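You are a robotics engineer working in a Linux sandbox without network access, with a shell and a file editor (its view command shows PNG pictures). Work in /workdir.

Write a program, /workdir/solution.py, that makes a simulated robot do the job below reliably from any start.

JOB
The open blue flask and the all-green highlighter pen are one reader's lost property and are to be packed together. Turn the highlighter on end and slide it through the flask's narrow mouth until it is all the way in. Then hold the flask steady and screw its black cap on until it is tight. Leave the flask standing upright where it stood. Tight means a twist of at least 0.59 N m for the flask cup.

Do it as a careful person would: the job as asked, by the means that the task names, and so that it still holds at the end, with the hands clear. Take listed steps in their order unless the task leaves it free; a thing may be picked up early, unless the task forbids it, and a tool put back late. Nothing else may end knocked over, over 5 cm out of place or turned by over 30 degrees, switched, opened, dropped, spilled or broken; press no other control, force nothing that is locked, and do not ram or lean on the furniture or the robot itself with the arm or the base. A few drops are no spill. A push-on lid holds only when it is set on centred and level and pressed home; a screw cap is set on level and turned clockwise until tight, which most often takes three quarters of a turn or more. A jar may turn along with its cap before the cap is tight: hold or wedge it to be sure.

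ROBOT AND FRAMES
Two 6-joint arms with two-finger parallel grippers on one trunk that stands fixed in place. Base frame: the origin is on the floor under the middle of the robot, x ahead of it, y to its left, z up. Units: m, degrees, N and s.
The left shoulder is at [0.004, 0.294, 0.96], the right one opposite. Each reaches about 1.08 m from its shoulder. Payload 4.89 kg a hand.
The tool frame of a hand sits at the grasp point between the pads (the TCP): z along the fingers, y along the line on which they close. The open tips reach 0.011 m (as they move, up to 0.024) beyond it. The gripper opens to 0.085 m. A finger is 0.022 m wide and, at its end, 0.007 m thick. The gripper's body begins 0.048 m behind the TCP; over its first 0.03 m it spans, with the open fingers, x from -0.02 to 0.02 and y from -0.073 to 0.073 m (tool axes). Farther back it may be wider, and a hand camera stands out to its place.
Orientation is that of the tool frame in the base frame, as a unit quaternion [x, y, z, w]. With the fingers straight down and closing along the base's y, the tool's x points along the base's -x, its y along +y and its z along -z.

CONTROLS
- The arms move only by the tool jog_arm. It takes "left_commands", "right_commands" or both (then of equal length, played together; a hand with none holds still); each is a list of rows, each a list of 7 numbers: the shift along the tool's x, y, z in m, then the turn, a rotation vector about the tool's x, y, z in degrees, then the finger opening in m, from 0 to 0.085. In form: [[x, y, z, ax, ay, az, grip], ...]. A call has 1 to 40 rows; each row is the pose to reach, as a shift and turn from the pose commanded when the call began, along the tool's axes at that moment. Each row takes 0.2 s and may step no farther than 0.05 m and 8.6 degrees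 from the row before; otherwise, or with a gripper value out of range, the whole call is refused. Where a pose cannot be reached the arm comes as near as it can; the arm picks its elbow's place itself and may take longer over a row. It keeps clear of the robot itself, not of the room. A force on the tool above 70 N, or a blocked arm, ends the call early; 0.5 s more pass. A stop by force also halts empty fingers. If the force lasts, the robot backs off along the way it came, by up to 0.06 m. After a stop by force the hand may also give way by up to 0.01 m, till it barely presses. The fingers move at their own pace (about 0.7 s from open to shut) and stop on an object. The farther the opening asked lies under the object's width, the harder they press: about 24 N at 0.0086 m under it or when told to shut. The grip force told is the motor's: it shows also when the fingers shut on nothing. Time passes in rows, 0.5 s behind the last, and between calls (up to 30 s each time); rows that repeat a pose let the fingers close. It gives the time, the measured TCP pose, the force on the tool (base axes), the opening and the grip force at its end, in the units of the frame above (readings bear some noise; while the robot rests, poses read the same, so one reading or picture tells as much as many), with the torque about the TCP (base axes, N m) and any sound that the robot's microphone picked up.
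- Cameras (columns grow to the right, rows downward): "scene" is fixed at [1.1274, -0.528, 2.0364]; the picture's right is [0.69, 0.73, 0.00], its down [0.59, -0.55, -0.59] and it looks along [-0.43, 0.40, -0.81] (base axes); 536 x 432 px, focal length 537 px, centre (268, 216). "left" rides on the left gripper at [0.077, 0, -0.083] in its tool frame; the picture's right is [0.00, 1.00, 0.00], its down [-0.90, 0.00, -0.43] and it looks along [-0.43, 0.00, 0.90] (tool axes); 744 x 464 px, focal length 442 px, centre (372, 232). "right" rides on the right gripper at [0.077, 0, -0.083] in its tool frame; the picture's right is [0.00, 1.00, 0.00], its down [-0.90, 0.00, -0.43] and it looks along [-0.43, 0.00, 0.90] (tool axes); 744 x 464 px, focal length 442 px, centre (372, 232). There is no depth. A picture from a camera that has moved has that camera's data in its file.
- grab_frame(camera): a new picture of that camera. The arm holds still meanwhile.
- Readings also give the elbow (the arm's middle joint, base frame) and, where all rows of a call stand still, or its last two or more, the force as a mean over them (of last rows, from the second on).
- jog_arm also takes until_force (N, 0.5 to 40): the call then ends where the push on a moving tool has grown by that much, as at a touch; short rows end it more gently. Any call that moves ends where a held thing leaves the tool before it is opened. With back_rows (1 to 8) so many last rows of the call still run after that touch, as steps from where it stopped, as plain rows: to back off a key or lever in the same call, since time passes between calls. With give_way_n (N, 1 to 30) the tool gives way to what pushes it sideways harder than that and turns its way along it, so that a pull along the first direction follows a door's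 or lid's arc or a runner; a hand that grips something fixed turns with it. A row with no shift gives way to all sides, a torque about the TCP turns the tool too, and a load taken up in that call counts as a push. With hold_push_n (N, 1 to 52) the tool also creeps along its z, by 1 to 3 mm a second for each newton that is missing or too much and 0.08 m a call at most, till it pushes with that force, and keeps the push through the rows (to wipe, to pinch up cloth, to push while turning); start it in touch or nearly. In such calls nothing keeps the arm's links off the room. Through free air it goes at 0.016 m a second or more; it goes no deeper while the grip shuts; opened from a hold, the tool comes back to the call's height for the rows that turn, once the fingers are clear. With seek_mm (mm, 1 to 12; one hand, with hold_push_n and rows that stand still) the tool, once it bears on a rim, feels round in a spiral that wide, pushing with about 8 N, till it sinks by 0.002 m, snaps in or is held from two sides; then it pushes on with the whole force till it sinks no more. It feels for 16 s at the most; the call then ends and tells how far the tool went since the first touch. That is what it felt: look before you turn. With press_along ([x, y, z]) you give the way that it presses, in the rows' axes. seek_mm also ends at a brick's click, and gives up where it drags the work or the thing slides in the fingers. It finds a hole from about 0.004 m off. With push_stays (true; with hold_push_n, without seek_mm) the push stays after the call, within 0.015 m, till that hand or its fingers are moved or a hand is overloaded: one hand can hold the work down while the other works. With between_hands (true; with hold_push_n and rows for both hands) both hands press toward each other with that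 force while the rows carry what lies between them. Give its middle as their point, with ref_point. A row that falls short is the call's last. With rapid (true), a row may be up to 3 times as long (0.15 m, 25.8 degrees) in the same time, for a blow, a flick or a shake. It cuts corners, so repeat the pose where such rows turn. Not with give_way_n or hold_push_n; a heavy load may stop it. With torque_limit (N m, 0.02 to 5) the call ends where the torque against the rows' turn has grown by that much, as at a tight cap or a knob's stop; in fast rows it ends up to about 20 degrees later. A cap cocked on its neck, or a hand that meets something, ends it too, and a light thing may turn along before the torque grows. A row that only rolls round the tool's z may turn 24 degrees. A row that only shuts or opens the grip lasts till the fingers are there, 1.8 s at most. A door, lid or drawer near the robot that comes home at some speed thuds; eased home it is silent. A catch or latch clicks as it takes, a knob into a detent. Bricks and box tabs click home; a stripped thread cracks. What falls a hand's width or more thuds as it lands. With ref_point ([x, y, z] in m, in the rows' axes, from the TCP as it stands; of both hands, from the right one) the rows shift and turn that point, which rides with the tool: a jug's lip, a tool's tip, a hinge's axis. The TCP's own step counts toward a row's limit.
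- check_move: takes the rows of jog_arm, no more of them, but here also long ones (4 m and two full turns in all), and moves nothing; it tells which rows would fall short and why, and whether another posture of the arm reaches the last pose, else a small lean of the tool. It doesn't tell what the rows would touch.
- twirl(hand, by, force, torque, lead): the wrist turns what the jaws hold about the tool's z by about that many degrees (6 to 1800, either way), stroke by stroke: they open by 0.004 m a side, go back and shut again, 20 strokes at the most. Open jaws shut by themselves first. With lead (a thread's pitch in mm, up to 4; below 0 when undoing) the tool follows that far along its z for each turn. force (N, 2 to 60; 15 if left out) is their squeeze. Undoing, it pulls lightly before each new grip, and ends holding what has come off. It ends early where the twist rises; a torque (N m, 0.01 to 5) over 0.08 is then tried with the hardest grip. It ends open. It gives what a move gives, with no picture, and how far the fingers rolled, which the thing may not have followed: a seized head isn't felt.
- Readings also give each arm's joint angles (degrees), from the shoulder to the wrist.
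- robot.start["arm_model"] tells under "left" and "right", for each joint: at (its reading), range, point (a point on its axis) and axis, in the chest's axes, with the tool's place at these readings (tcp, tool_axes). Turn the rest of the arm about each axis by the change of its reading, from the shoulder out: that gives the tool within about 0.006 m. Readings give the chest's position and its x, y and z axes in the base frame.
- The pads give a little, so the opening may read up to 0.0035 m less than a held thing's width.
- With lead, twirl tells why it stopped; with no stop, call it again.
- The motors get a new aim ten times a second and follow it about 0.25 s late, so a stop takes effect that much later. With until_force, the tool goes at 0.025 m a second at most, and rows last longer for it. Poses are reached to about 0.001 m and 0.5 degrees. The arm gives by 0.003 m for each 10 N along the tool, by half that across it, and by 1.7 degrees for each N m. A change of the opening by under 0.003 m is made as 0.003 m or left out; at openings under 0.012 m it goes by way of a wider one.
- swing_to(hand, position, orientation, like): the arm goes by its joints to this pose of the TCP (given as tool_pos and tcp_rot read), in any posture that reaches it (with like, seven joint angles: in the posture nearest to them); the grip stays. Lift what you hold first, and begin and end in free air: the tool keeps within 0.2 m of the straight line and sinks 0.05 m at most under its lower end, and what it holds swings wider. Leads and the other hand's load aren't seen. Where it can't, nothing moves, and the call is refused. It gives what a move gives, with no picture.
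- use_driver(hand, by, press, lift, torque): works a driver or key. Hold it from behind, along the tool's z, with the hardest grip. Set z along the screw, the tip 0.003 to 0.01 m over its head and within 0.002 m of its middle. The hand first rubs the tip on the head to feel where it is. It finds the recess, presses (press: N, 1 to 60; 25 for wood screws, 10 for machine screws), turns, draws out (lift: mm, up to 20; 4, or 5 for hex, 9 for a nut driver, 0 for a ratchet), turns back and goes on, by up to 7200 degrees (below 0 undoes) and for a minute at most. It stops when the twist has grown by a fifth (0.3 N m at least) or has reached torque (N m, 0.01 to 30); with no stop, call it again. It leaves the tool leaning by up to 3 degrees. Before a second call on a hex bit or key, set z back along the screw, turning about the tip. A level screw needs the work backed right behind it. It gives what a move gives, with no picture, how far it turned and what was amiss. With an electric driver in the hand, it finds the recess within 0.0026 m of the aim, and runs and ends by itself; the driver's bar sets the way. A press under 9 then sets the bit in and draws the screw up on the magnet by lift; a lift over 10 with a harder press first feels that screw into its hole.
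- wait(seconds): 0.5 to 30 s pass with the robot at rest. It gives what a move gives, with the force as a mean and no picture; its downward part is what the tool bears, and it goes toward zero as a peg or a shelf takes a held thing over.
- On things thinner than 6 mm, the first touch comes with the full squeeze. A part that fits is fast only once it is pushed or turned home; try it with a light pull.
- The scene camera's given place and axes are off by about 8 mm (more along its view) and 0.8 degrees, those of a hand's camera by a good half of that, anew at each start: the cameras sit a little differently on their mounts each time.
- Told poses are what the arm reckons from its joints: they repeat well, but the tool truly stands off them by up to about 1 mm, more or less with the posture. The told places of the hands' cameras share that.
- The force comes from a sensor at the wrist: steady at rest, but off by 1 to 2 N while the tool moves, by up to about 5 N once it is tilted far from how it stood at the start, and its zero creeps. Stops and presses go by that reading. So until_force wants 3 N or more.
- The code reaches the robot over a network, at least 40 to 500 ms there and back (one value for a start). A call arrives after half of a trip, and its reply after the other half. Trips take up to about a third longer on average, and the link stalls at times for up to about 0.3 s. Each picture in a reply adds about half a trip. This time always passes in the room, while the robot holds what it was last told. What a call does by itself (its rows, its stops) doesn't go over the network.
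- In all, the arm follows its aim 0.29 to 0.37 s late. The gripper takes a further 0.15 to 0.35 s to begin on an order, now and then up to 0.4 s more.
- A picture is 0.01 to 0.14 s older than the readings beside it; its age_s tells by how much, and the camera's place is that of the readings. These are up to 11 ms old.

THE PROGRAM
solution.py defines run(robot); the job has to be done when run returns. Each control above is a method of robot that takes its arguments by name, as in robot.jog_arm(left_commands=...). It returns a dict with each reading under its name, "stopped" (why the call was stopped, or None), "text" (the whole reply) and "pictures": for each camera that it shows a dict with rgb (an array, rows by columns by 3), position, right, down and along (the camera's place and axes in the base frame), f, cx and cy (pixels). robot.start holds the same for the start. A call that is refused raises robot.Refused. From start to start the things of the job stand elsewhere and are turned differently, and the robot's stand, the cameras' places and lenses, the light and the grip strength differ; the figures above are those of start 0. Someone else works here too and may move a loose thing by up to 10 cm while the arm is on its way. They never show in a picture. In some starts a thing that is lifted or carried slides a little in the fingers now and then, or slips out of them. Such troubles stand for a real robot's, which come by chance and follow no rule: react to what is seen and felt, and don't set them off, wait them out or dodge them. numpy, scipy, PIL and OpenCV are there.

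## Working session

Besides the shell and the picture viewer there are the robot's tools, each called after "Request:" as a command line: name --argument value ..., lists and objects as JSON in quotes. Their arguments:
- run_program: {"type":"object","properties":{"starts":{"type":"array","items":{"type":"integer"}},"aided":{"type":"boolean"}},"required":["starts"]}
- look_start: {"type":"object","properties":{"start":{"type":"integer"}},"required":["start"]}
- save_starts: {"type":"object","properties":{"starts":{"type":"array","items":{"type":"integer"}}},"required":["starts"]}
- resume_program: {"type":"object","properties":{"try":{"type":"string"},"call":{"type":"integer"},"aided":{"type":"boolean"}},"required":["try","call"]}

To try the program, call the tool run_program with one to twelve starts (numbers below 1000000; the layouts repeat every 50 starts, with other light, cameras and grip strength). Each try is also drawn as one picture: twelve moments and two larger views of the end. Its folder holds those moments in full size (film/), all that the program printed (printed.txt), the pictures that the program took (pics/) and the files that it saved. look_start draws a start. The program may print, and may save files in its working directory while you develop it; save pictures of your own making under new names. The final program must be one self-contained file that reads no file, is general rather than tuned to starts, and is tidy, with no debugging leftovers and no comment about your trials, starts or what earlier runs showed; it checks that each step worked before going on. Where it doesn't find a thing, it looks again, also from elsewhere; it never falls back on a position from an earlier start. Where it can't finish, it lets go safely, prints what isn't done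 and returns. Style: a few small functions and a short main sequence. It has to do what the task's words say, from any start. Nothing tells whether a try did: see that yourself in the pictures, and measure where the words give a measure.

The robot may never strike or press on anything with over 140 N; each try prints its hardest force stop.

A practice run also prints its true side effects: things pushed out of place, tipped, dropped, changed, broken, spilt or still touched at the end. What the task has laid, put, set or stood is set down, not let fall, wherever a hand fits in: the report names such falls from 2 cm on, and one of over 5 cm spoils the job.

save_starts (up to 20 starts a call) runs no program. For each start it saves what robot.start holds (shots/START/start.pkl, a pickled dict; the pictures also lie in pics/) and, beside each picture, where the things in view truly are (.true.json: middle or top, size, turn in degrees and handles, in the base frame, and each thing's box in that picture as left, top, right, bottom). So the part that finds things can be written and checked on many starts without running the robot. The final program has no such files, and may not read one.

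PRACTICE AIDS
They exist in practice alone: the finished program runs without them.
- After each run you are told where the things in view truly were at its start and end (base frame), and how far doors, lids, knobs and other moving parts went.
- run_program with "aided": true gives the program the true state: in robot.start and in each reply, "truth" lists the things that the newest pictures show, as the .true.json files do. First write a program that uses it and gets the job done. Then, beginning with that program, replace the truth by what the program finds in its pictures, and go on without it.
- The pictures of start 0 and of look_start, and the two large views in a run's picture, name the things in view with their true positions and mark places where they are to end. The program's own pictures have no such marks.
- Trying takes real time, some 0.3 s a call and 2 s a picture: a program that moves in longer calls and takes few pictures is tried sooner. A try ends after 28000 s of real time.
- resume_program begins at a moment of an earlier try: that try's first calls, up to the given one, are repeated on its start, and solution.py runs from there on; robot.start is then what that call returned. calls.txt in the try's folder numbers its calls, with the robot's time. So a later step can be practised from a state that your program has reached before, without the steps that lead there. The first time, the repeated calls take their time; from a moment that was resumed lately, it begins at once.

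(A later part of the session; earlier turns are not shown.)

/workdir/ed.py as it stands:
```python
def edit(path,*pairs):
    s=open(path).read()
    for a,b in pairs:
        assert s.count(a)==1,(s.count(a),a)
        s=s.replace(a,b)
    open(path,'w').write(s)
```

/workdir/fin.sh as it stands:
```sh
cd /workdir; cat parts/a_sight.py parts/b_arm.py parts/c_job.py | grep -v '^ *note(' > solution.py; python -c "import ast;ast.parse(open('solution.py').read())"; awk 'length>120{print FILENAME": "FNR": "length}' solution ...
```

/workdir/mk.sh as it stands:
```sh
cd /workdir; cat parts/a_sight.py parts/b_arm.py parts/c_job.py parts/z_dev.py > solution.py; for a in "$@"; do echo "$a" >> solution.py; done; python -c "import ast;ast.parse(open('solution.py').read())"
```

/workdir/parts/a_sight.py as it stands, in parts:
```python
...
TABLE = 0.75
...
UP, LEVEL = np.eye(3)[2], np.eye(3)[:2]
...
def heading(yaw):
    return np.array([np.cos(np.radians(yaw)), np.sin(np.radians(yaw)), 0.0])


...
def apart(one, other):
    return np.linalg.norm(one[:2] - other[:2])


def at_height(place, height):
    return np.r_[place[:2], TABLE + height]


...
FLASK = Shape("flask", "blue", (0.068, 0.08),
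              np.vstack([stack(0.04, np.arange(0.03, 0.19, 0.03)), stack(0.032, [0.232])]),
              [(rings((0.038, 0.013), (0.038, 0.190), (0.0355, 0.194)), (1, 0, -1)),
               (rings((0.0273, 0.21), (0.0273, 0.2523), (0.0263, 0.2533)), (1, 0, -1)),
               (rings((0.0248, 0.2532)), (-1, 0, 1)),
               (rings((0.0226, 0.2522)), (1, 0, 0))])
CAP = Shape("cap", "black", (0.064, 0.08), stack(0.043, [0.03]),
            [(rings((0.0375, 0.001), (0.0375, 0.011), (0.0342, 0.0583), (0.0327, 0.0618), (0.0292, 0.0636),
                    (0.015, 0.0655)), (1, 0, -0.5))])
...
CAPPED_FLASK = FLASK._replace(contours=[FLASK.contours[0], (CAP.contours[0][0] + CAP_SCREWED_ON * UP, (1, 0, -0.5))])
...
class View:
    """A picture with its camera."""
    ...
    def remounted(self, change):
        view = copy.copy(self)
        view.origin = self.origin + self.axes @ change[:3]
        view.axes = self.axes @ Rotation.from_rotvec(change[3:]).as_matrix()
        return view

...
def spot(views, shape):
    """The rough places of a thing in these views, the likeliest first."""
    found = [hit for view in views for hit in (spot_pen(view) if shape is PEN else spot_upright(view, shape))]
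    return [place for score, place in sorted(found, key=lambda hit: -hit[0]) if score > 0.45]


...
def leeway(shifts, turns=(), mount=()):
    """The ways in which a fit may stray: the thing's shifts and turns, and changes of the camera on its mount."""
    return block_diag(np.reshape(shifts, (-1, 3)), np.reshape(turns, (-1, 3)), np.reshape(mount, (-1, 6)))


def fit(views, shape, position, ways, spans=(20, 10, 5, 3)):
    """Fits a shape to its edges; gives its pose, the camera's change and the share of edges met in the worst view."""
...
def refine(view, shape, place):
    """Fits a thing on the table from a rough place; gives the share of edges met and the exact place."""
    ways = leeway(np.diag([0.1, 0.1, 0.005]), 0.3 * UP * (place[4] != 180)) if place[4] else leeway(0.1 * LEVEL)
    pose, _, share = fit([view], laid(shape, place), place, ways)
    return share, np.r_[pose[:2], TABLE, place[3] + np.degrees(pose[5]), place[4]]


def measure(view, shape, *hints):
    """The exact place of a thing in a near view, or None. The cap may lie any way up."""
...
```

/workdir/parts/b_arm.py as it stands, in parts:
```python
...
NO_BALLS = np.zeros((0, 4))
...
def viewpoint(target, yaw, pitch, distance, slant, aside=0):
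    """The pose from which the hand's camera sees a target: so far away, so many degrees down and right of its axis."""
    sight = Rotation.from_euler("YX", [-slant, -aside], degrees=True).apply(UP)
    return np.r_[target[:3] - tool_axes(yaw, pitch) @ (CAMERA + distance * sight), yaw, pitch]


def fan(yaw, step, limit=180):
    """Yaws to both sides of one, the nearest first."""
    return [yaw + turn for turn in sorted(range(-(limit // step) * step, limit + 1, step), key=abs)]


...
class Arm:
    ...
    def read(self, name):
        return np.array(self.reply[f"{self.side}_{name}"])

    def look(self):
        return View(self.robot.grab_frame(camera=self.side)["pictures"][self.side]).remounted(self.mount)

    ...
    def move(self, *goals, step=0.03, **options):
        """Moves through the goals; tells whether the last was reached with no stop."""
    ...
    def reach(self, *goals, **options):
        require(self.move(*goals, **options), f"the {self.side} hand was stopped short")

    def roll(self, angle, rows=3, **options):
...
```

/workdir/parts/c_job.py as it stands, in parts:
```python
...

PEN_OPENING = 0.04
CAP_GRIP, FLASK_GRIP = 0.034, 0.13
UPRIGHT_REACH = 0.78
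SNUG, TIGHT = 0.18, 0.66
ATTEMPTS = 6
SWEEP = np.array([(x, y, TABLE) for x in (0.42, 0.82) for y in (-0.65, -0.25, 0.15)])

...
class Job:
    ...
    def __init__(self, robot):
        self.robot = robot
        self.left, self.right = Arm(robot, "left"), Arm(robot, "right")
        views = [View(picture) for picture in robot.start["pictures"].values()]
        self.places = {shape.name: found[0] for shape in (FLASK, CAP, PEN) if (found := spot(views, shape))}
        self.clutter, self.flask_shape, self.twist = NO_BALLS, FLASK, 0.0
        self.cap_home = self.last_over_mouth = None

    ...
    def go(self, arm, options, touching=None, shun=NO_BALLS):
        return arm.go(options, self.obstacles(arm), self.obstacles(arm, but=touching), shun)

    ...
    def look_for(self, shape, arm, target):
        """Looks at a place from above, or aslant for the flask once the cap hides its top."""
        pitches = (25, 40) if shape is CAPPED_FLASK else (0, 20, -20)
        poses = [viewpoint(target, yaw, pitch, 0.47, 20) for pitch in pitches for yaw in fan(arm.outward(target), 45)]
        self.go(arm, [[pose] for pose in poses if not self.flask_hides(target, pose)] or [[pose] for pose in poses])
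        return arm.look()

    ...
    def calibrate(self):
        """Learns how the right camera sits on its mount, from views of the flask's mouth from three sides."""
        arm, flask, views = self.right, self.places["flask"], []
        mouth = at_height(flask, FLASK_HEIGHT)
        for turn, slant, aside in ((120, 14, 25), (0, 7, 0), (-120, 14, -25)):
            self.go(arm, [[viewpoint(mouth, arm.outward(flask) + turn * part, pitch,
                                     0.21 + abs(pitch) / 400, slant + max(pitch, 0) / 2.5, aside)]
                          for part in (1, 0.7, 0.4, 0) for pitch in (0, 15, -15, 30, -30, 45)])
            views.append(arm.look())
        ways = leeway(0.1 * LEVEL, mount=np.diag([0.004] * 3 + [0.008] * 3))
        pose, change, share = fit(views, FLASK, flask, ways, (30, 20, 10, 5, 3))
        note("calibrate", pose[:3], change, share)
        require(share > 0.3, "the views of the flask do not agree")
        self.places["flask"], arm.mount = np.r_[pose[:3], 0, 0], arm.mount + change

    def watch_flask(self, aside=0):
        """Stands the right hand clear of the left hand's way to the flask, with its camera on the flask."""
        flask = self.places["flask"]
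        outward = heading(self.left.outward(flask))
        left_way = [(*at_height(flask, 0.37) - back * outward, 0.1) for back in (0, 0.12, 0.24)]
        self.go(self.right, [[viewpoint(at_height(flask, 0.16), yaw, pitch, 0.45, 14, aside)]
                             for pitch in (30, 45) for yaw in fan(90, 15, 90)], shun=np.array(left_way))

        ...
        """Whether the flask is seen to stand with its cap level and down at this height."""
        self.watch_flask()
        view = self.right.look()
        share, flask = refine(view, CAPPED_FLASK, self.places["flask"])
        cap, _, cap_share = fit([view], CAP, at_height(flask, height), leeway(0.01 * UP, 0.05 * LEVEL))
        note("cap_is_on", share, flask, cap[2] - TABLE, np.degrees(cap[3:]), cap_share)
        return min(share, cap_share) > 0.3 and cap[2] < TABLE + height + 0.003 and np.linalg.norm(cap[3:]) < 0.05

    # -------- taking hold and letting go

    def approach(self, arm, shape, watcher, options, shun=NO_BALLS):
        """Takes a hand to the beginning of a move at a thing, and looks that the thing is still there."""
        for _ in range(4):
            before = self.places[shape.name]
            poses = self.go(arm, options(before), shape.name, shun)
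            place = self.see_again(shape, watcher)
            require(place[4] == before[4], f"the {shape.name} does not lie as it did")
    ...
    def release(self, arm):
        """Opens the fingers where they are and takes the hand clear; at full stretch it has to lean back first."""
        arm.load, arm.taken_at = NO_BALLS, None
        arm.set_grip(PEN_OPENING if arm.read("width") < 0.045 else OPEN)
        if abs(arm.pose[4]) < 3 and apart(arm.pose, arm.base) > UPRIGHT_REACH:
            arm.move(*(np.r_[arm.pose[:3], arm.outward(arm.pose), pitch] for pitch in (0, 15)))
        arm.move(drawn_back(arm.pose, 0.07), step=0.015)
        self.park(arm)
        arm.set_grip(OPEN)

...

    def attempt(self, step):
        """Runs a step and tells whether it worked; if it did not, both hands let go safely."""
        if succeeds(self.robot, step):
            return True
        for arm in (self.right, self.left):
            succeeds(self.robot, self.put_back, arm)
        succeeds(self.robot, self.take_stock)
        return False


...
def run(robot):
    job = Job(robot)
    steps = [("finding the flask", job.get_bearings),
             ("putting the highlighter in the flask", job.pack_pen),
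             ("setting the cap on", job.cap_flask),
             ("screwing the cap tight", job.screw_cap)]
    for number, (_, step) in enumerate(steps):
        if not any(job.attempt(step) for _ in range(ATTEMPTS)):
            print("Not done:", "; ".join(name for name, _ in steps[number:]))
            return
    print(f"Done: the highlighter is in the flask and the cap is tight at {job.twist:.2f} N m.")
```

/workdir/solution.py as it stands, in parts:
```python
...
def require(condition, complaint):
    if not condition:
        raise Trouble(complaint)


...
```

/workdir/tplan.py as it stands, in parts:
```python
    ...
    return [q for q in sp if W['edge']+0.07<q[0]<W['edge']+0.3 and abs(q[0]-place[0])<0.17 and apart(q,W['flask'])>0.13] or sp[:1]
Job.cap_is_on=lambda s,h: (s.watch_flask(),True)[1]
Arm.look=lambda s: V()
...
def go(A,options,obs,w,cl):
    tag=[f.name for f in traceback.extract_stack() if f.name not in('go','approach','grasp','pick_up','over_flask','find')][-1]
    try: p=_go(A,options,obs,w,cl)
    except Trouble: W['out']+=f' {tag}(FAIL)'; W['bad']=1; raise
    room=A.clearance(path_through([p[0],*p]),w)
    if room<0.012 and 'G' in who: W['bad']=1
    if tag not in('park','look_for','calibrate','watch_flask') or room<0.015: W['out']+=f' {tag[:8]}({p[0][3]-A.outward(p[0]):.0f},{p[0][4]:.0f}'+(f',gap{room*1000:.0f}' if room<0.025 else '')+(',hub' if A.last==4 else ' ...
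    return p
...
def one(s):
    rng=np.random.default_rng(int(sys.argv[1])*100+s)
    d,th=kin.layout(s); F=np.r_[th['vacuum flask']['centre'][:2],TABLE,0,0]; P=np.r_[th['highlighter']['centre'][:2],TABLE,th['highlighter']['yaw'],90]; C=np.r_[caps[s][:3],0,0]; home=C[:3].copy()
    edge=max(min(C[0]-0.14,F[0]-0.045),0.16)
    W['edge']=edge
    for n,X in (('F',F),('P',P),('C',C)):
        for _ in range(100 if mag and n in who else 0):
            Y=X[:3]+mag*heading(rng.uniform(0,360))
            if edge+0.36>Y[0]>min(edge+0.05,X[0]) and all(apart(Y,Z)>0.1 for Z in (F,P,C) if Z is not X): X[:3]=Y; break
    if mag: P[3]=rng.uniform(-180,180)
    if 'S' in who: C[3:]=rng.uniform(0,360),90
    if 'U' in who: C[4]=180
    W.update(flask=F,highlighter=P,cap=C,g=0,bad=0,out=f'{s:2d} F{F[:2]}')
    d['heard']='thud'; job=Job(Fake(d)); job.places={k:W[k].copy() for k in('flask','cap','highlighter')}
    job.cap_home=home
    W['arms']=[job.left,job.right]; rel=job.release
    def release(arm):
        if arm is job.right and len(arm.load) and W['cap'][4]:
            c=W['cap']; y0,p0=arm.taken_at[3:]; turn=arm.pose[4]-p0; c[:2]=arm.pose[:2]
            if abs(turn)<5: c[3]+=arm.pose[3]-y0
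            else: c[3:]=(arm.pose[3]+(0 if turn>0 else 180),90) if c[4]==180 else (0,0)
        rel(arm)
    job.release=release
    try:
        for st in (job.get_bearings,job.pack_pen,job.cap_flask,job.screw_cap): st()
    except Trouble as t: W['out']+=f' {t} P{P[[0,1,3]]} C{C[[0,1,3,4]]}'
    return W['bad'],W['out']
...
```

View /workdir/m.png

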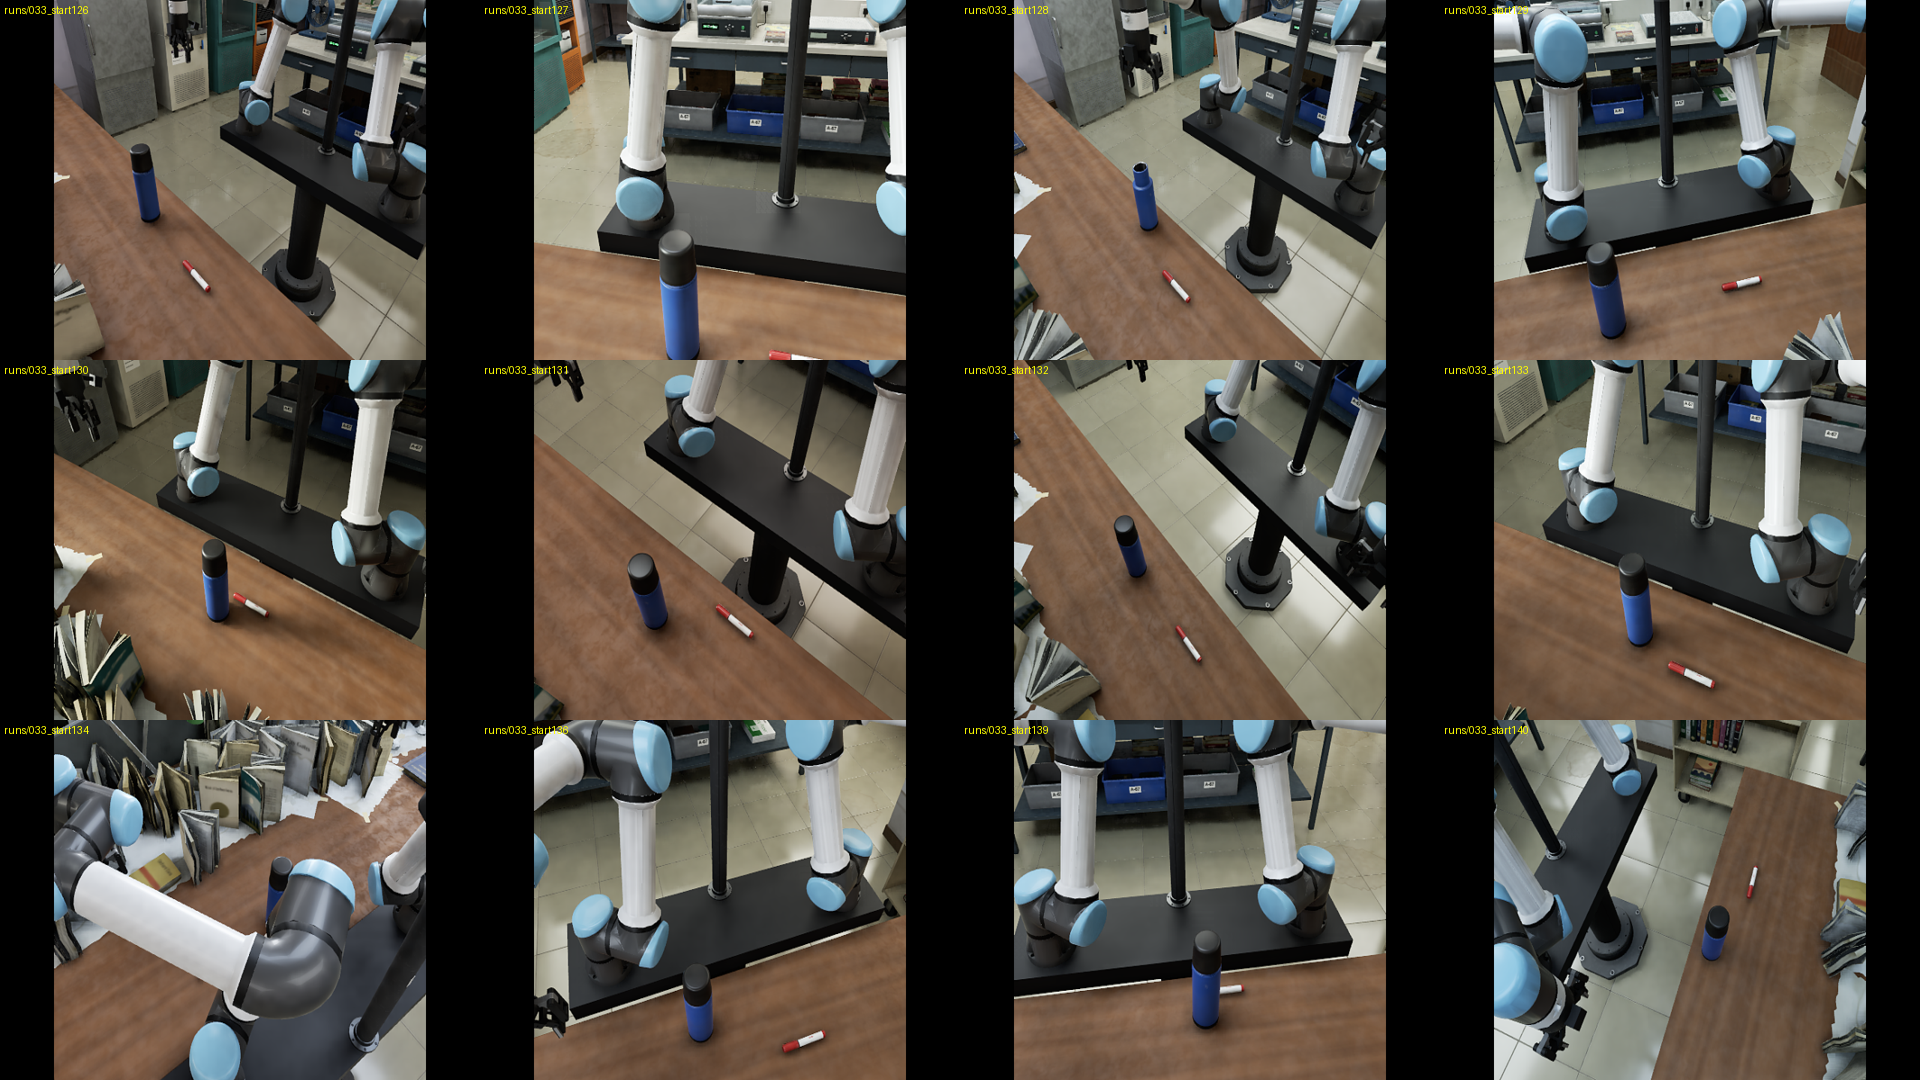

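View /workdir/runs/033_start128/film.png

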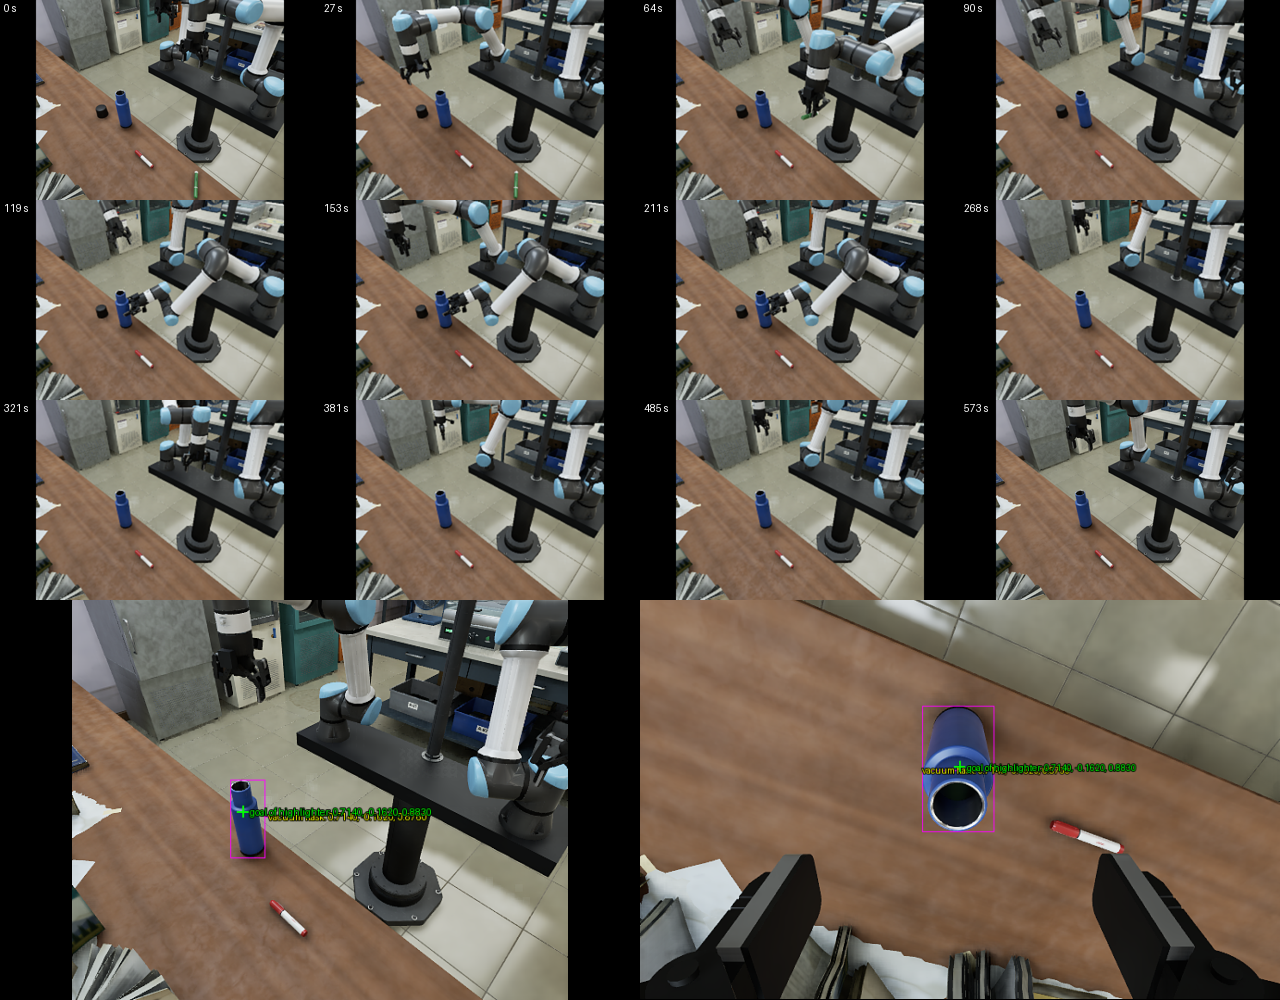

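```bash
cd /workdir && python - <<'E'
from ed import edit
edit('parts/b_arm.py',
('''        require(self.move(*goals, **options), f"the {self.side} hand was stopped short")
''','''        arrived = self.move(*goals, **options)
        require(arrived, (self.reply["stopped"] or f"the {self.side} hand fell short of its goal").split(";")[0])
'''))
E
sh fin.sh; cp solution.py old/final_b.py; grep -h "STOP" runs/02[5-9]*/notes.txt | sed 's/.*STOP //; s/row [0-9]*/row N/' | sort | uniq -c
```

```text
  950  5564 47785 solution.py
      2 stopped in row N (left hand): the force on the tool changed by as much as w
      1 stopped in row N (left hand): the held thing left the tool; the commanded 
      4 stopped in row N (left hand): the held thing left the tool; the commanded p
      4 stopped in row N (right hand): it sank and bears again, or is held from two
      1 stopped in row N (right hand): the arm was blocked (hand on something outs
     39 stopped in row N (right hand): the force on the tool changed by as much as 
      2 stopped in row N (right hand): the held thing left the tool; the commanded
      5 stopped in row N (right hand): the held thing left the tool; the commanded 
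```

Request:
run_program --starts '[241,242,243,244,246,247,248,249,214,215,220,222]'

```text
start 241: the program ran to its end; ended at 351 s after 180 calls; force stops 0; side effects: none; picture: runs/034_start241/film.png
truly, at the start (base frame, m): highlighter middle [0.424, 0.338, 0.758], turned 32.0 degrees; vacuum flask middle [0.467, -0.123, 0.876], turned -121.0 degrees
truly, at the end (base frame, m): highlighter middle [0.48, -0.126, 0.819], turned -18.0 degrees; vacuum flask middle [0.468, -0.123, 0.876], turned -120.0 degrees; flask cup middle [0.468, -0.123, 0.982], turned -129.0 degrees
Trouble: stopped in row 4 (right hand): the held thing left the tool
Done: the highlighter is in the flask and the cap is tight at 0.78 N m.

start 242: the program ran to its end; ended at 359 s after 170 calls; force stops 0; side effects: none; picture: runs/034_start242/film.png
truly, at the start (base frame, m): highlighter middle [0.365, 0.207, 0.758], turned -53.0 degrees; vacuum flask middle [0.341, -0.191, 0.876], turned -65.0 degrees
truly, at the end (base frame, m): highlighter middle [0.342, -0.189, 0.819], turned -97.0 degrees; vacuum flask middle [0.34, -0.191, 0.876], turned -66.0 degrees; flask cup middle [0.34, -0.191, 0.982], turned -151.0 degrees
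Trouble: the highlighter has been moved
Done: the highlighter is in the flask and the cap is tight at 0.71 N m.

start 243: the program ran to its end; ended at 280 s after 141 calls; force stops 0; side effects: none; picture: runs/034_start243/film.png
truly, at the start (base frame, m): highlighter middle [0.323, 0.128, 0.758], turned 121.0 degrees; vacuum flask middle [0.398, -0.042, 0.876], turned 87.0 degrees
truly, at the end (base frame, m): highlighter middle [0.392, -0.054, 0.819], turned -60.0 degrees; vacuum flask middle [0.398, -0.042, 0.876], turned 88.0 degrees
Done: the highlighter is in the flask and the cap is tight at 0.66 N m.

start 244: the program ran to its end; ended at 287 s after 141 calls; force stops 0; side effects: none; picture: runs/034_start244/film.png
truly, at the start (base frame, m): highlighter middle [0.673, 0.372, 0.758], turned 28.0 degrees; vacuum flask middle [0.769, -0.264, 0.876], turned -124.0 degrees
truly, at the end (base frame, m): highlighter middle [0.766, -0.262, 0.819], turned -42.0 degrees; vacuum flask middle [0.767, -0.264, 0.876], turned -127.0 degrees
Done: the highlighter is in the flask and the cap is tight at 0.70 N m.

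start 246: the program ran to its end; ended at 966 s after 460 calls; force stops 0; side effects: none; picture: runs/034_start246/film.png
truly, at the start (base frame, m): highlighter middle [0.287, 0.028, 0.758], turned 68.0 degrees; vacuum flask middle [0.261, -0.212, 0.876], turned -1.0 degrees
truly, at the end (base frame, m): highlighter middle [0.261, -0.207, 0.819], turned -116.0 degrees; vacuum flask middle [0.262, -0.205, 0.876], turned -42.0 degrees; flask cup middle [0.262, -0.205, 0.982], turned 64.0 degrees
Trouble: the cap is not seen to sit right
Trouble: the cap is not seen to sit right
Trouble: the cap is not seen to sit right
Trouble: the cap is not seen to sit right
Trouble: the cap is not seen to sit right
Trouble: the cap is not seen to sit right
Not done: screwing the cap tight

start 247: the program ran to its end; ended at 280 s after 162 calls; force stops 0; side effects: none; picture: runs/034_start247/film.png
truly, at the start (base frame, m): highlighter middle [0.291, 0.24, 0.758], turned -29.0 degrees; vacuum flask middle [0.422, -0.08, 0.876], turned -175.0 degrees
truly, at the end (base frame, m): highlighter middle [0.291, 0.24, 0.758], turned -29.0 degrees; vacuum flask middle [0.422, -0.08, 0.876], turned -175.0 degrees
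Trouble: the views of the flask do not agree
Trouble: the views of the flask do not agree
Trouble: the views of the flask do not agree
Trouble: the views of the flask do not agree
Trouble: the views of the flask do not agree
Trouble: the views of the flask do not agree
Not done: finding the flask; putting the highlighter in the flask; setting the cap on; screwing the cap tight

start 248: the program ran to its end; ended at 304 s after 142 calls; force stops 0; side effects: none; picture: runs/034_start248/film.png
truly, at the start (base frame, m): highlighter middle [0.29, 0.225, 0.758], turned -114.0 degrees; vacuum flask middle [0.421, -0.22, 0.876], turned 138.0 degrees
truly, at the end (base frame, m): highlighter middle [0.419, -0.228, 0.819], turned -43.0 degrees; vacuum flask middle [0.42, -0.22, 0.876], turned 138.0 degrees
Done: the highlighter is in the flask and the cap is tight at 0.74 N m.

start 249: the program ran to its end; ended at 298 s after 139 calls; force stops 0; side effects: none; picture: runs/034_start249/film.png
truly, at the start (base frame, m): highlighter middle [0.417, 0.324, 0.758], turned 167.0 degrees; vacuum flask middle [0.395, -0.018, 0.876], turned -160.0 degrees
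truly, at the end (base frame, m): highlighter middle [0.398, -0.021, 0.819], turned -55.0 degrees; vacuum flask middle [0.396, -0.017, 0.876], turned -159.0 degrees
Done: the highlighter is in the flask and the cap is tight at 0.74 N m.

start 214: the program ran to its end; ended at 344 s after 167 calls; force stops 0; side effects: none; picture: runs/034_start214/film.png
truly, at the start (base frame, m): highlighter middle [0.31, 0.26, 0.758], turned -134.0 degrees; vacuum flask middle [0.289, -0.12, 0.876], turned 107.0 degrees
truly, at the end (base frame, m): highlighter middle [0.289, -0.111, 0.819], turned -72.0 degrees; vacuum flask middle [0.29, -0.119, 0.876], turned 106.0 degrees; flask cup middle [0.29, -0.119, 0.982], turned 165.0 degrees
Trouble: the highlighter has been moved
Done: the highlighter is in the flask and the cap is tight at 0.66 N m.

start 215: the program ran to its end; ended at 315 s after 167 calls; force stops 0; side effects: none; picture: runs/034_start215/film.png
truly, at the start (base frame, m): highlighter middle [0.258, 0.179, 0.758], turned 155.0 degrees; vacuum flask middle [0.376, -0.01, 0.876], turned -162.0 degrees
truly, at the end (base frame, m): highlighter middle [0.375, 0.003, 0.819], turned -85.0 degrees; vacuum flask middle [0.375, -0.009, 0.876], turned -166.0 degrees
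Trouble: the highlighter has been moved
Done: the highlighter is in the flask and the cap is tight at 0.67 N m.

start 220: the program ran to its end; ended at 276 s after 146 calls; force stops 0; side effects: none; picture: runs/034_start220/film.png
truly, at the start (base frame, m): highlighter middle [0.417, 0.463, 0.758], turned 35.0 degrees; vacuum flask middle [0.218, -0.085, 0.876], turned 119.0 degrees
truly, at the end (base frame, m): highlighter middle [0.219, -0.075, 0.819], turned 88.0 degrees; vacuum flask middle [0.219, -0.085, 0.876], turned 113.0 degrees
Done: the highlighter is in the flask and the cap is tight at 0.76 N m.

start 222: the program ran to its end; ended at 275 s after 144 calls; force stops 0; side effects: none; picture: runs/034_start222/film.png
truly, at the start (base frame, m): highlighter middle [0.383, 0.365, 0.758], turned -146.0 degrees; vacuum flask middle [0.277, 0.028, 0.876], turned -61.0 degrees
truly, at the end (base frame, m): highlighter middle [0.278, 0.028, 0.819], turned -162.0 degrees; vacuum flask middle [0.279, 0.03, 0.876], turned -71.0 degrees
Done: the highlighter is in the flask and the cap is tight at 0.73 N m.
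```

```bash
cd /workdir; ls runs/034_start247/pics | grep png | head -12 | tr '\n' ' '; echo; ls runs/034_start246/pics | grep png | head -32 | tr '\n' ' '; echo; cat runs/034_start247/pics/010_right.json | tr -d ' \n' | cut -c1-700; python - <<'E'
from PIL import Image,ImageDraw
import glob
a=sorted(glob.glob('runs/034_start247/pics/*right.png'))[1:5]
b=sorted(glob.glob('runs/034_start246/pics/*right.png'))[13:21]
m=Image.new('RGB',(4*496,3*310))
for i,f in enumerate(a+b):
    im=Image.open(f).convert('RGB').resize((496,310)); ImageDraw.Draw(im).text((4,4),f[9:],fill='yellow'); m.paste(im,((i%4)*496,(i//4)*310))
m.save('m.png')
E
```

```text
000_left.png 000_right.png 000_scene.png 006_right.png 010_right.png 014_right.png 018_right.png 034_right.png 039_right.png 043_right.png 047_right.png 051_right.png 
000_left.png 000_right.png 000_scene.png 007_right.png 012_right.png 016_right.png 020_right.png 026_left.png 031_left.png 034_left.png 045_right.png 046_right.png 050_right.png 060_right.png 064_right.png 070_right.png 073_right.png 080_right.png 086_right.png 089_right.png 093_right.png 170_right.png 185_right.png 188_right.png 191_scene.png 194_right.png 197_right.png 203_right.png 205_right.png 238_right.png 252_right.png 256_right.png 
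{"position":[0.497,-0.0209,1.1869],"right":[-0.3107,-0.9505,-0.0034],"down":[-0.8578,0.2788,0.4317],"along":[-0.4094,0.137,-0.902],"f":442.4,"cx":372.0,"cy":232.0,"age_s":0.022}
```

View /workdir/m.png

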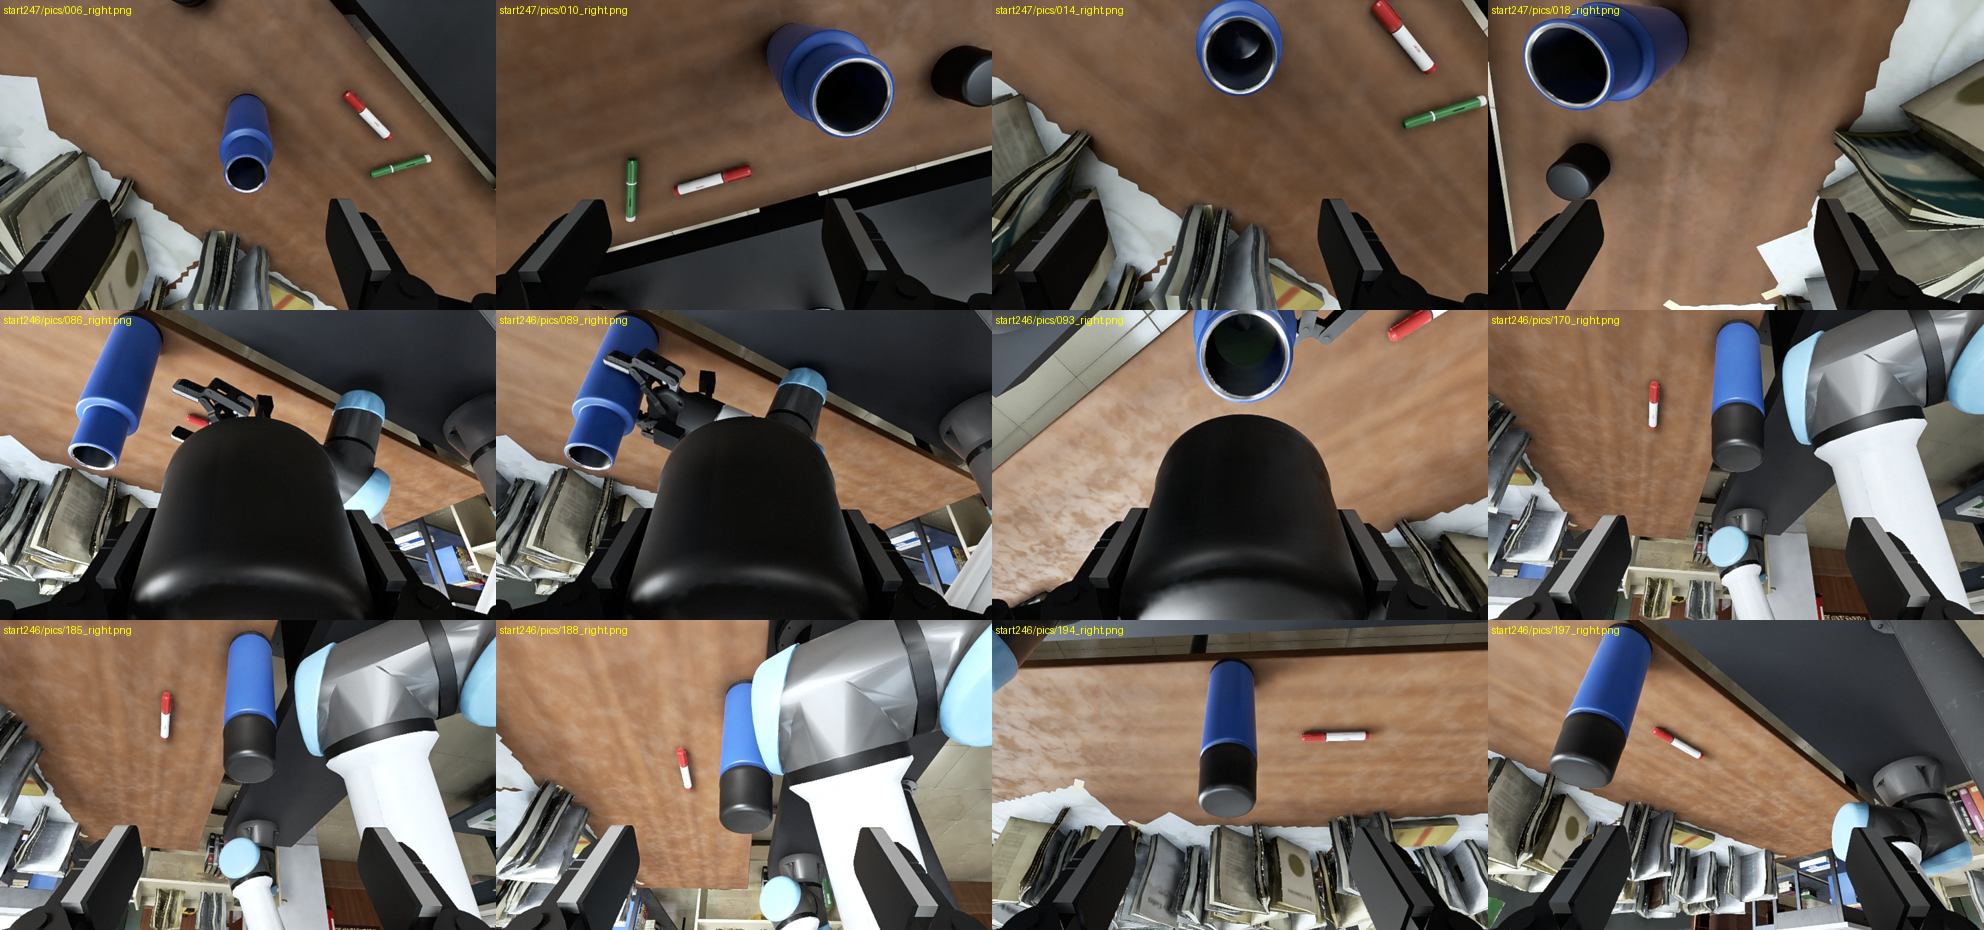

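```bash
cd /workdir && cat > tcal.py <<'E'
import glob,re,json,pickle,time,numpy as np
from PIL import Image
def note(*a): pass
exec(open('parts/a_sight.py').read())
np.set_printoptions(precision=2,suppress=True,linewidth=200)
def pic(f):
    d=json.load(open(f[:-3]+'json')); d['rgb']=np.array(Image.open(f).convert('RGB')); return d
if __name__=='__main__':
    M={}
    for f in sorted(glob.glob('runs/0[12]*/notes.txt')):
        for l in open(f):
            if '] calibrate [' in l:
                g=re.findall(r'\[([^\]]*)\]',l); M[f.split('_start')[1].split('/')[0]]=np.array(g[2].split(),float); break
    A=1000*np.array(list(M.values())); print(len(A),'sd',A.std(0),'max',np.abs(A).max(0))
    vs=[View(pic(f'runs/034_start247/pics/{n}_right.png')) for n in ('006','010','014','018')]
    pl=[measure(v,FLASK) for v in vs]; print([None if p is None else 1000*(p[:2]-[0.422,-0.08]) for p in pl])
    ways=leeway(0.1*LEVEL,mount=np.diag([0.004]*3+[0.008]*3))
    for spans in ((30,20,10,5,3),(60,40,20,10,5,3)):
        t=time.time(); p,c,s=fit(vs[1:],FLASK,pl[0],ways,spans); print(spans,1000*(p[:2]-[0.422,-0.08]),1000*c,s,time.time()-t)
E
python tcal.py
python - <<'E'
from PIL import Image,ImageDraw
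import glob,numpy as np
fs=['runs/034_start247/pics/000_right.png','runs/034_start247/pics/000_left.png']+[f'runs/033_start{s}/pics/000_left.png' for s in (126,127,128,129,130,131)]+[f'runs/034_start{s}/pics/026_left.png' for s in (246,)]
fs+=sorted(glob.glob('runs/034_start24[1-3]/pics/0[23]*_left.png'))[1::3][:3]
m=Image.new('RGB',(4*372,3*232))
for i,f in enumerate(fs):
    im=Image.open(f).convert('RGB').resize((372,232)); d=ImageDraw.Draw(im); d.text((4,4),f[9:],fill='yellow'); d.line([(186,100),(186,232)],fill='red'); m.paste(im,((i%4)*372,(i//4)*232))
m.save('m.png')
E
```

```text
30 sd [2.55 2.44 3.61 4.65 4.32 5.26] max [ 5.8  5.3 10.4  9.2  9.2 11.2]
[array([  4.08, -11.63]), array([ 7.75, 10.04]), array([  4.23, -11.29]), array([-11.55,   1.7 ])]
(30, 20, 10, 5, 3) [ 0.86 -3.19] [ 7.24  3.64 -0.01  2.34  4.7   1.67] 0.08541666666666667 0.08875465393066406
(60, 40, 20, 10, 5, 3) [-0.32 -0.09] [11.    4.7   0.33  2.11  1.17  2.79] 0.7166666666666667 0.12055492401123047
```

View /workdir/m.png

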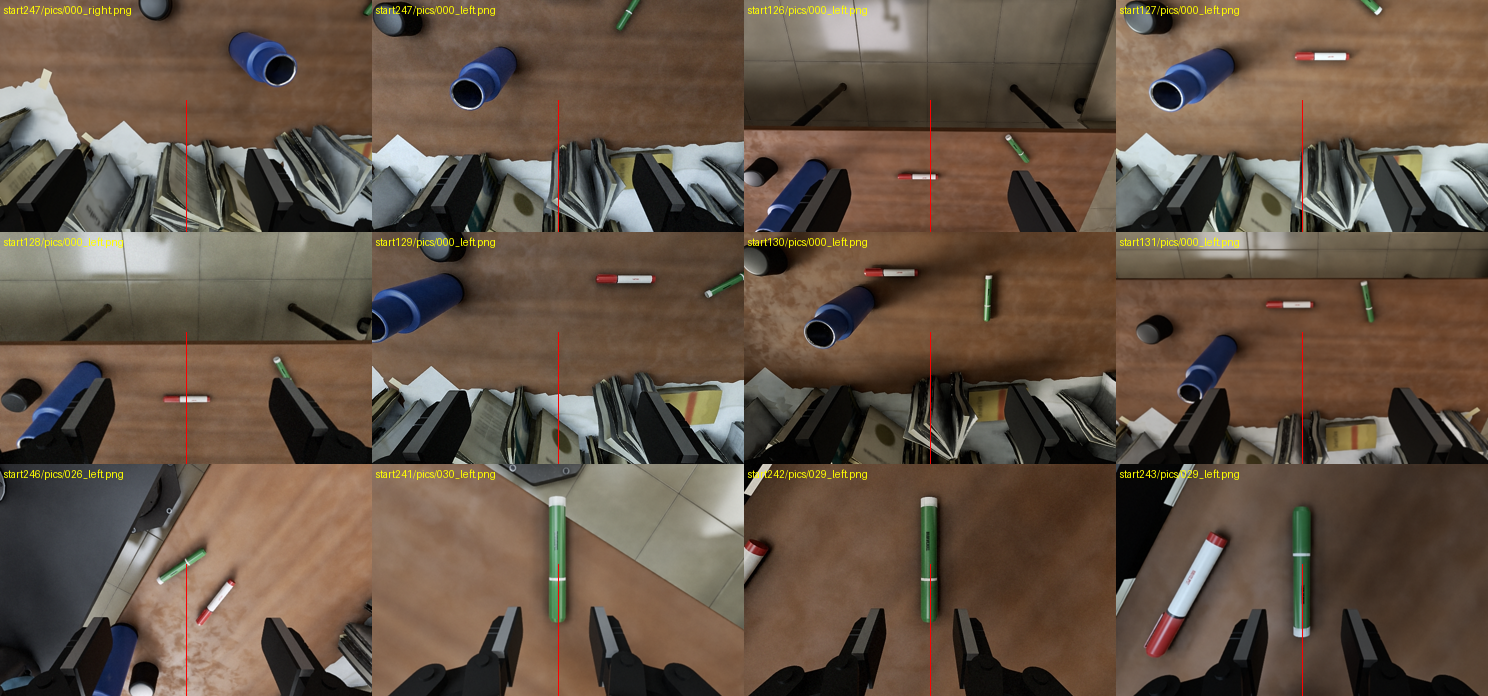

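```bash
cd /workdir && cat > tcal2.py <<'E'
from tcal import *
rng=np.random.default_rng(0); ways=leeway(0.1*LEVEL,mount=np.diag([0.004]*3+[0.008]*3))
R={}
for d in sorted(glob.glob('runs/02[579]_*')):
    L=pickle.load(open(d+'/log.pkl','rb')); C=[l for l in L if l['tag'].endswith('calibrate')][:3]
    T=np.array([t['centre'] for t in C[0]['truth'] if t['name']=='vacuum flask'][0])
    for mag in (0,0.008,0.013):
        e=np.r_[mag*heading(rng.uniform(0,360))[:2],rng.normal(0,mag/2),rng.normal(0,mag/2,3)]
        vs=[View(l['pic']).remounted(e) for l in C]; p0=measure(View(L[0]['pic']).remounted(e),FLASK)
        out=[fit(vs,FLASK,p0,ways,sp) for sp in ((30,20,10,5,3),(60,40,20,10,5,3),(90,60,40,20,10,5,3))]
        out.append(max(out,key=lambda o:o[2]))
        for k,o in enumerate(out): R.setdefault((mag,k),[]).append((o[2],1000*apart(o[0],T)))
for k,v in R.items():
    v=np.array(v); ok=v[:,0]>0.3; print(k,'pass',ok.sum(),'/',len(v),'min share',v[ok,0].min().round(2),'max err of passed',v[ok,1].max().round(1))
E
OMP_NUM_THREADS=1 python tcal2.py
```

```text
Traceback (most recent call last):
  File "/workdir/tcal2.py", line 10, in <module>
    out=[fit(vs,FLASK,p0,ways,sp) for sp in ((30,20,10,5,3),(60,40,20,10,5,3),(90,60,40,20,10,5,3))]
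         ~~~^^^^^^^^^^^^^^^^^^^^^
  File "<string>", line 238, in fit
TypeError: 'NoneType' object is not subscriptable
```

```bash
cd /workdir && python - <<'E'
from ed import edit
edit('tcal2.py',("p0=measure(View(L[0]['pic']).remounted(e),FLASK)\n","v0=View(L[L.index(C[0])-1 if 0 else [l['tag'] for l in L].index(C[0]['tag'])-1]['pic']).remounted(e); s0,p0=refine(v0,FLASK,spot([v0],FLASK)[0]); R.setdefault((mag,'find'),[]).append((s0,1000*apart(p0,T)))\n"))
E
OMP_NUM_THREADS=1 python tcal2.py
```

```text
(0, 'find') pass 29 / 29 min share 0.52 max err of passed 10.5
(0, 0) pass 29 / 29 min share 0.4 max err of passed 2.7
(0, 1) pass 29 / 29 min share 0.4 max err of passed 2.7
(0, 2) pass 29 / 29 min share 0.4 max err of passed 2.7
(0, 3) pass 29 / 29 min share 0.4 max err of passed 2.7
(0.008, 'find') pass 29 / 29 min share 0.35 max err of passed 22.1
(0.008, 0) pass 25 / 29 min share 0.4 max err of passed 3.6
(0.008, 1) pass 29 / 29 min share 0.4 max err of passed 3.6
(0.008, 2) pass 29 / 29 min share 0.4 max err of passed 3.6
(0.008, 3) pass 29 / 29 min share 0.4 max err of passed 3.6
(0.013, 'find') pass 27 / 29 min share 0.32 max err of passed 25.3
(0.013, 0) pass 14 / 29 min share 0.39 max err of passed 2.8
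(0.013, 1) pass 25 / 29 min share 0.39 max err of passed 2.8
(0.013, 2) pass 29 / 29 min share 0.39 max err of passed 2.8
(0.013, 3) pass 29 / 29 min share 0.39 max err of passed 2.8
```

```bash
cd /workdir && python - <<'E'
from ed import edit
s=open('parts/c_job.py').read()
i=s.index('    def watch_flask('); j=s.index('    # -------- taking hold')
s=s[:i]+'''    def face_flask(self, yaw, aside=0, shun=NO_BALLS):
        """Takes the right hand to where its camera has the whole flask in view."""
        middle = at_height(self.places["flask"], 0.16)
        self.go(self.right, [[viewpoint(middle, way, pitch, 0.45, 14, aside)]
                             for pitch in (30, 45) for way in fan(yaw + self.veer, 15, 90)], shun=shun)

    def watch_flask(self, aside=0):
        """Faces the flask from the side, clear of the left hand's way to it."""
        flask = self.places["flask"]
        outward = heading(self.left.outward(flask))
        left_way = [(*at_height(flask, 0.37) - back * outward, 0.1) for back in (0, 0.12, 0.24)]
        self.face_flask(90, aside, np.array(left_way))

    def cap_is_on(self, height):
        """Whether, from one side or another, the flask is seen to stand with its cap level and down at this height."""
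        for yaw in (60, 15, 105):
            self.face_flask(yaw)
            view = self.right.look()
            share, flask = refine(view, CAPPED_FLASK, self.places["flask"])
            cap, _, cap_share = fit([view], CAP, at_height(flask, height), leeway(0.01 * UP, 0.05 * LEVEL))
            note("cap_is_on", share, flask, cap[2] - TABLE, np.degrees(cap[3:]), cap_share)
            if min(share, cap_share) > 0.3 and cap[2] < TABLE + height + 0.003 and np.linalg.norm(cap[3:]) < 0.05:
                return True
        return False

'''+s[j:]
open('parts/c_job.py','w').write(s)
edit('parts/c_job.py',
('PEN_OPENING = 0.04\n','PEN_OPENING = 0.046\n'),
('ATTEMPTS = 6\n','VEERS = (0, -25, 25, -50, 0, -25, 25)  # each new attempt at a step looks from another side\n'),
('arm.read("width") < 0.045 else','arm.read("width") < 0.055 else'),
('''        self.clutter, self.flask_shape, self.twist = NO_BALLS, FLASK, 0.0
''','''        self.clutter, self.flask_shape, self.twist, self.veer = NO_BALLS, FLASK, 0.0, 0
'''),
('''        poses = [viewpoint(target, yaw, pitch, 0.47, 20) for pitch in pitches for yaw in fan(arm.outward(target), 45)]
''','''        yaws = fan(arm.outward(target) + self.veer, 45)
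        poses = [viewpoint(target, yaw, pitch, 0.47, 20) for pitch in pitches for yaw in yaws]
'''),
('''viewpoint(mouth, arm.outward(flask) + turn * part, pitch,''','''viewpoint(mouth, arm.outward(flask) + self.veer + turn * part, pitch,'''),
('ways, (30, 20, 10, 5, 3))','ways, (90, 60, 40, 20, 10, 5, 3))'),
('''    def attempt(self, step):
        """Runs a step and tells whether it worked; if it did not, both hands let go safely."""
''','''    def attempt(self, step, veer):
        """Runs a step and tells whether it worked; if it did not, both hands let go safely."""
        self.veer = veer
'''),
('any(job.attempt(step) for _ in range(ATTEMPTS))','any(job.attempt(step, veer) for veer in VEERS)'),
)
edit('tplan.py',("Job.cap_is_on=lambda s,h: (s.watch_flask(),True)[1]","Job.cap_is_on=lambda s,h: ([s.face_flask(y) for y in (60,15,105)],True)[1]"),
("    job.cap_home=home\n","    job.cap_home=home; job.veer=int(__import__('os').environ.get('V',0))\n"),
("'over_flask','find')","'over_flask','find','face_flask')"))
E
for v in 0 -25 25 -50; do echo V $v; V=$v OMP_NUM_THREADS=1 python tplan.py 1 0 P | cut -c1-200; done; sh mk.sh
```

```text
V 0
V -25
36 F[ 0.31 -0.18]  line_cap(-77,20,gap18) <lambda>(-73,30) <lambda>(-73,30) <lambda>(-51,30) park(FAIL) the right hand finds no clear way P[  0.31   0.3  164.  ] C[ 0.32 -0.3   0.    0.  ]
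46 F[ 0.26 -0.21] ) line_cap(-73,10,gap18) <lambda>(-100,30) <lambda>(-100,30) <lambda>(-66,30) park(FAIL) the right hand finds no clear way P[ 0.29  0.03 68.  ] C[ 0.37 -0.3   0.    0.  ]
V 25
V -50
20 F[ 0.22 -0.09] ine_cap(-155,-10,gap18) <lambda>(65,30) <lambda>(-71,30,hub) <lambda>(-50,30) park(FAIL) the right hand finds no clear way P[ 0.42  0.46 35.  ] C[ 0.32 -0.29  0.    0.  ]
```

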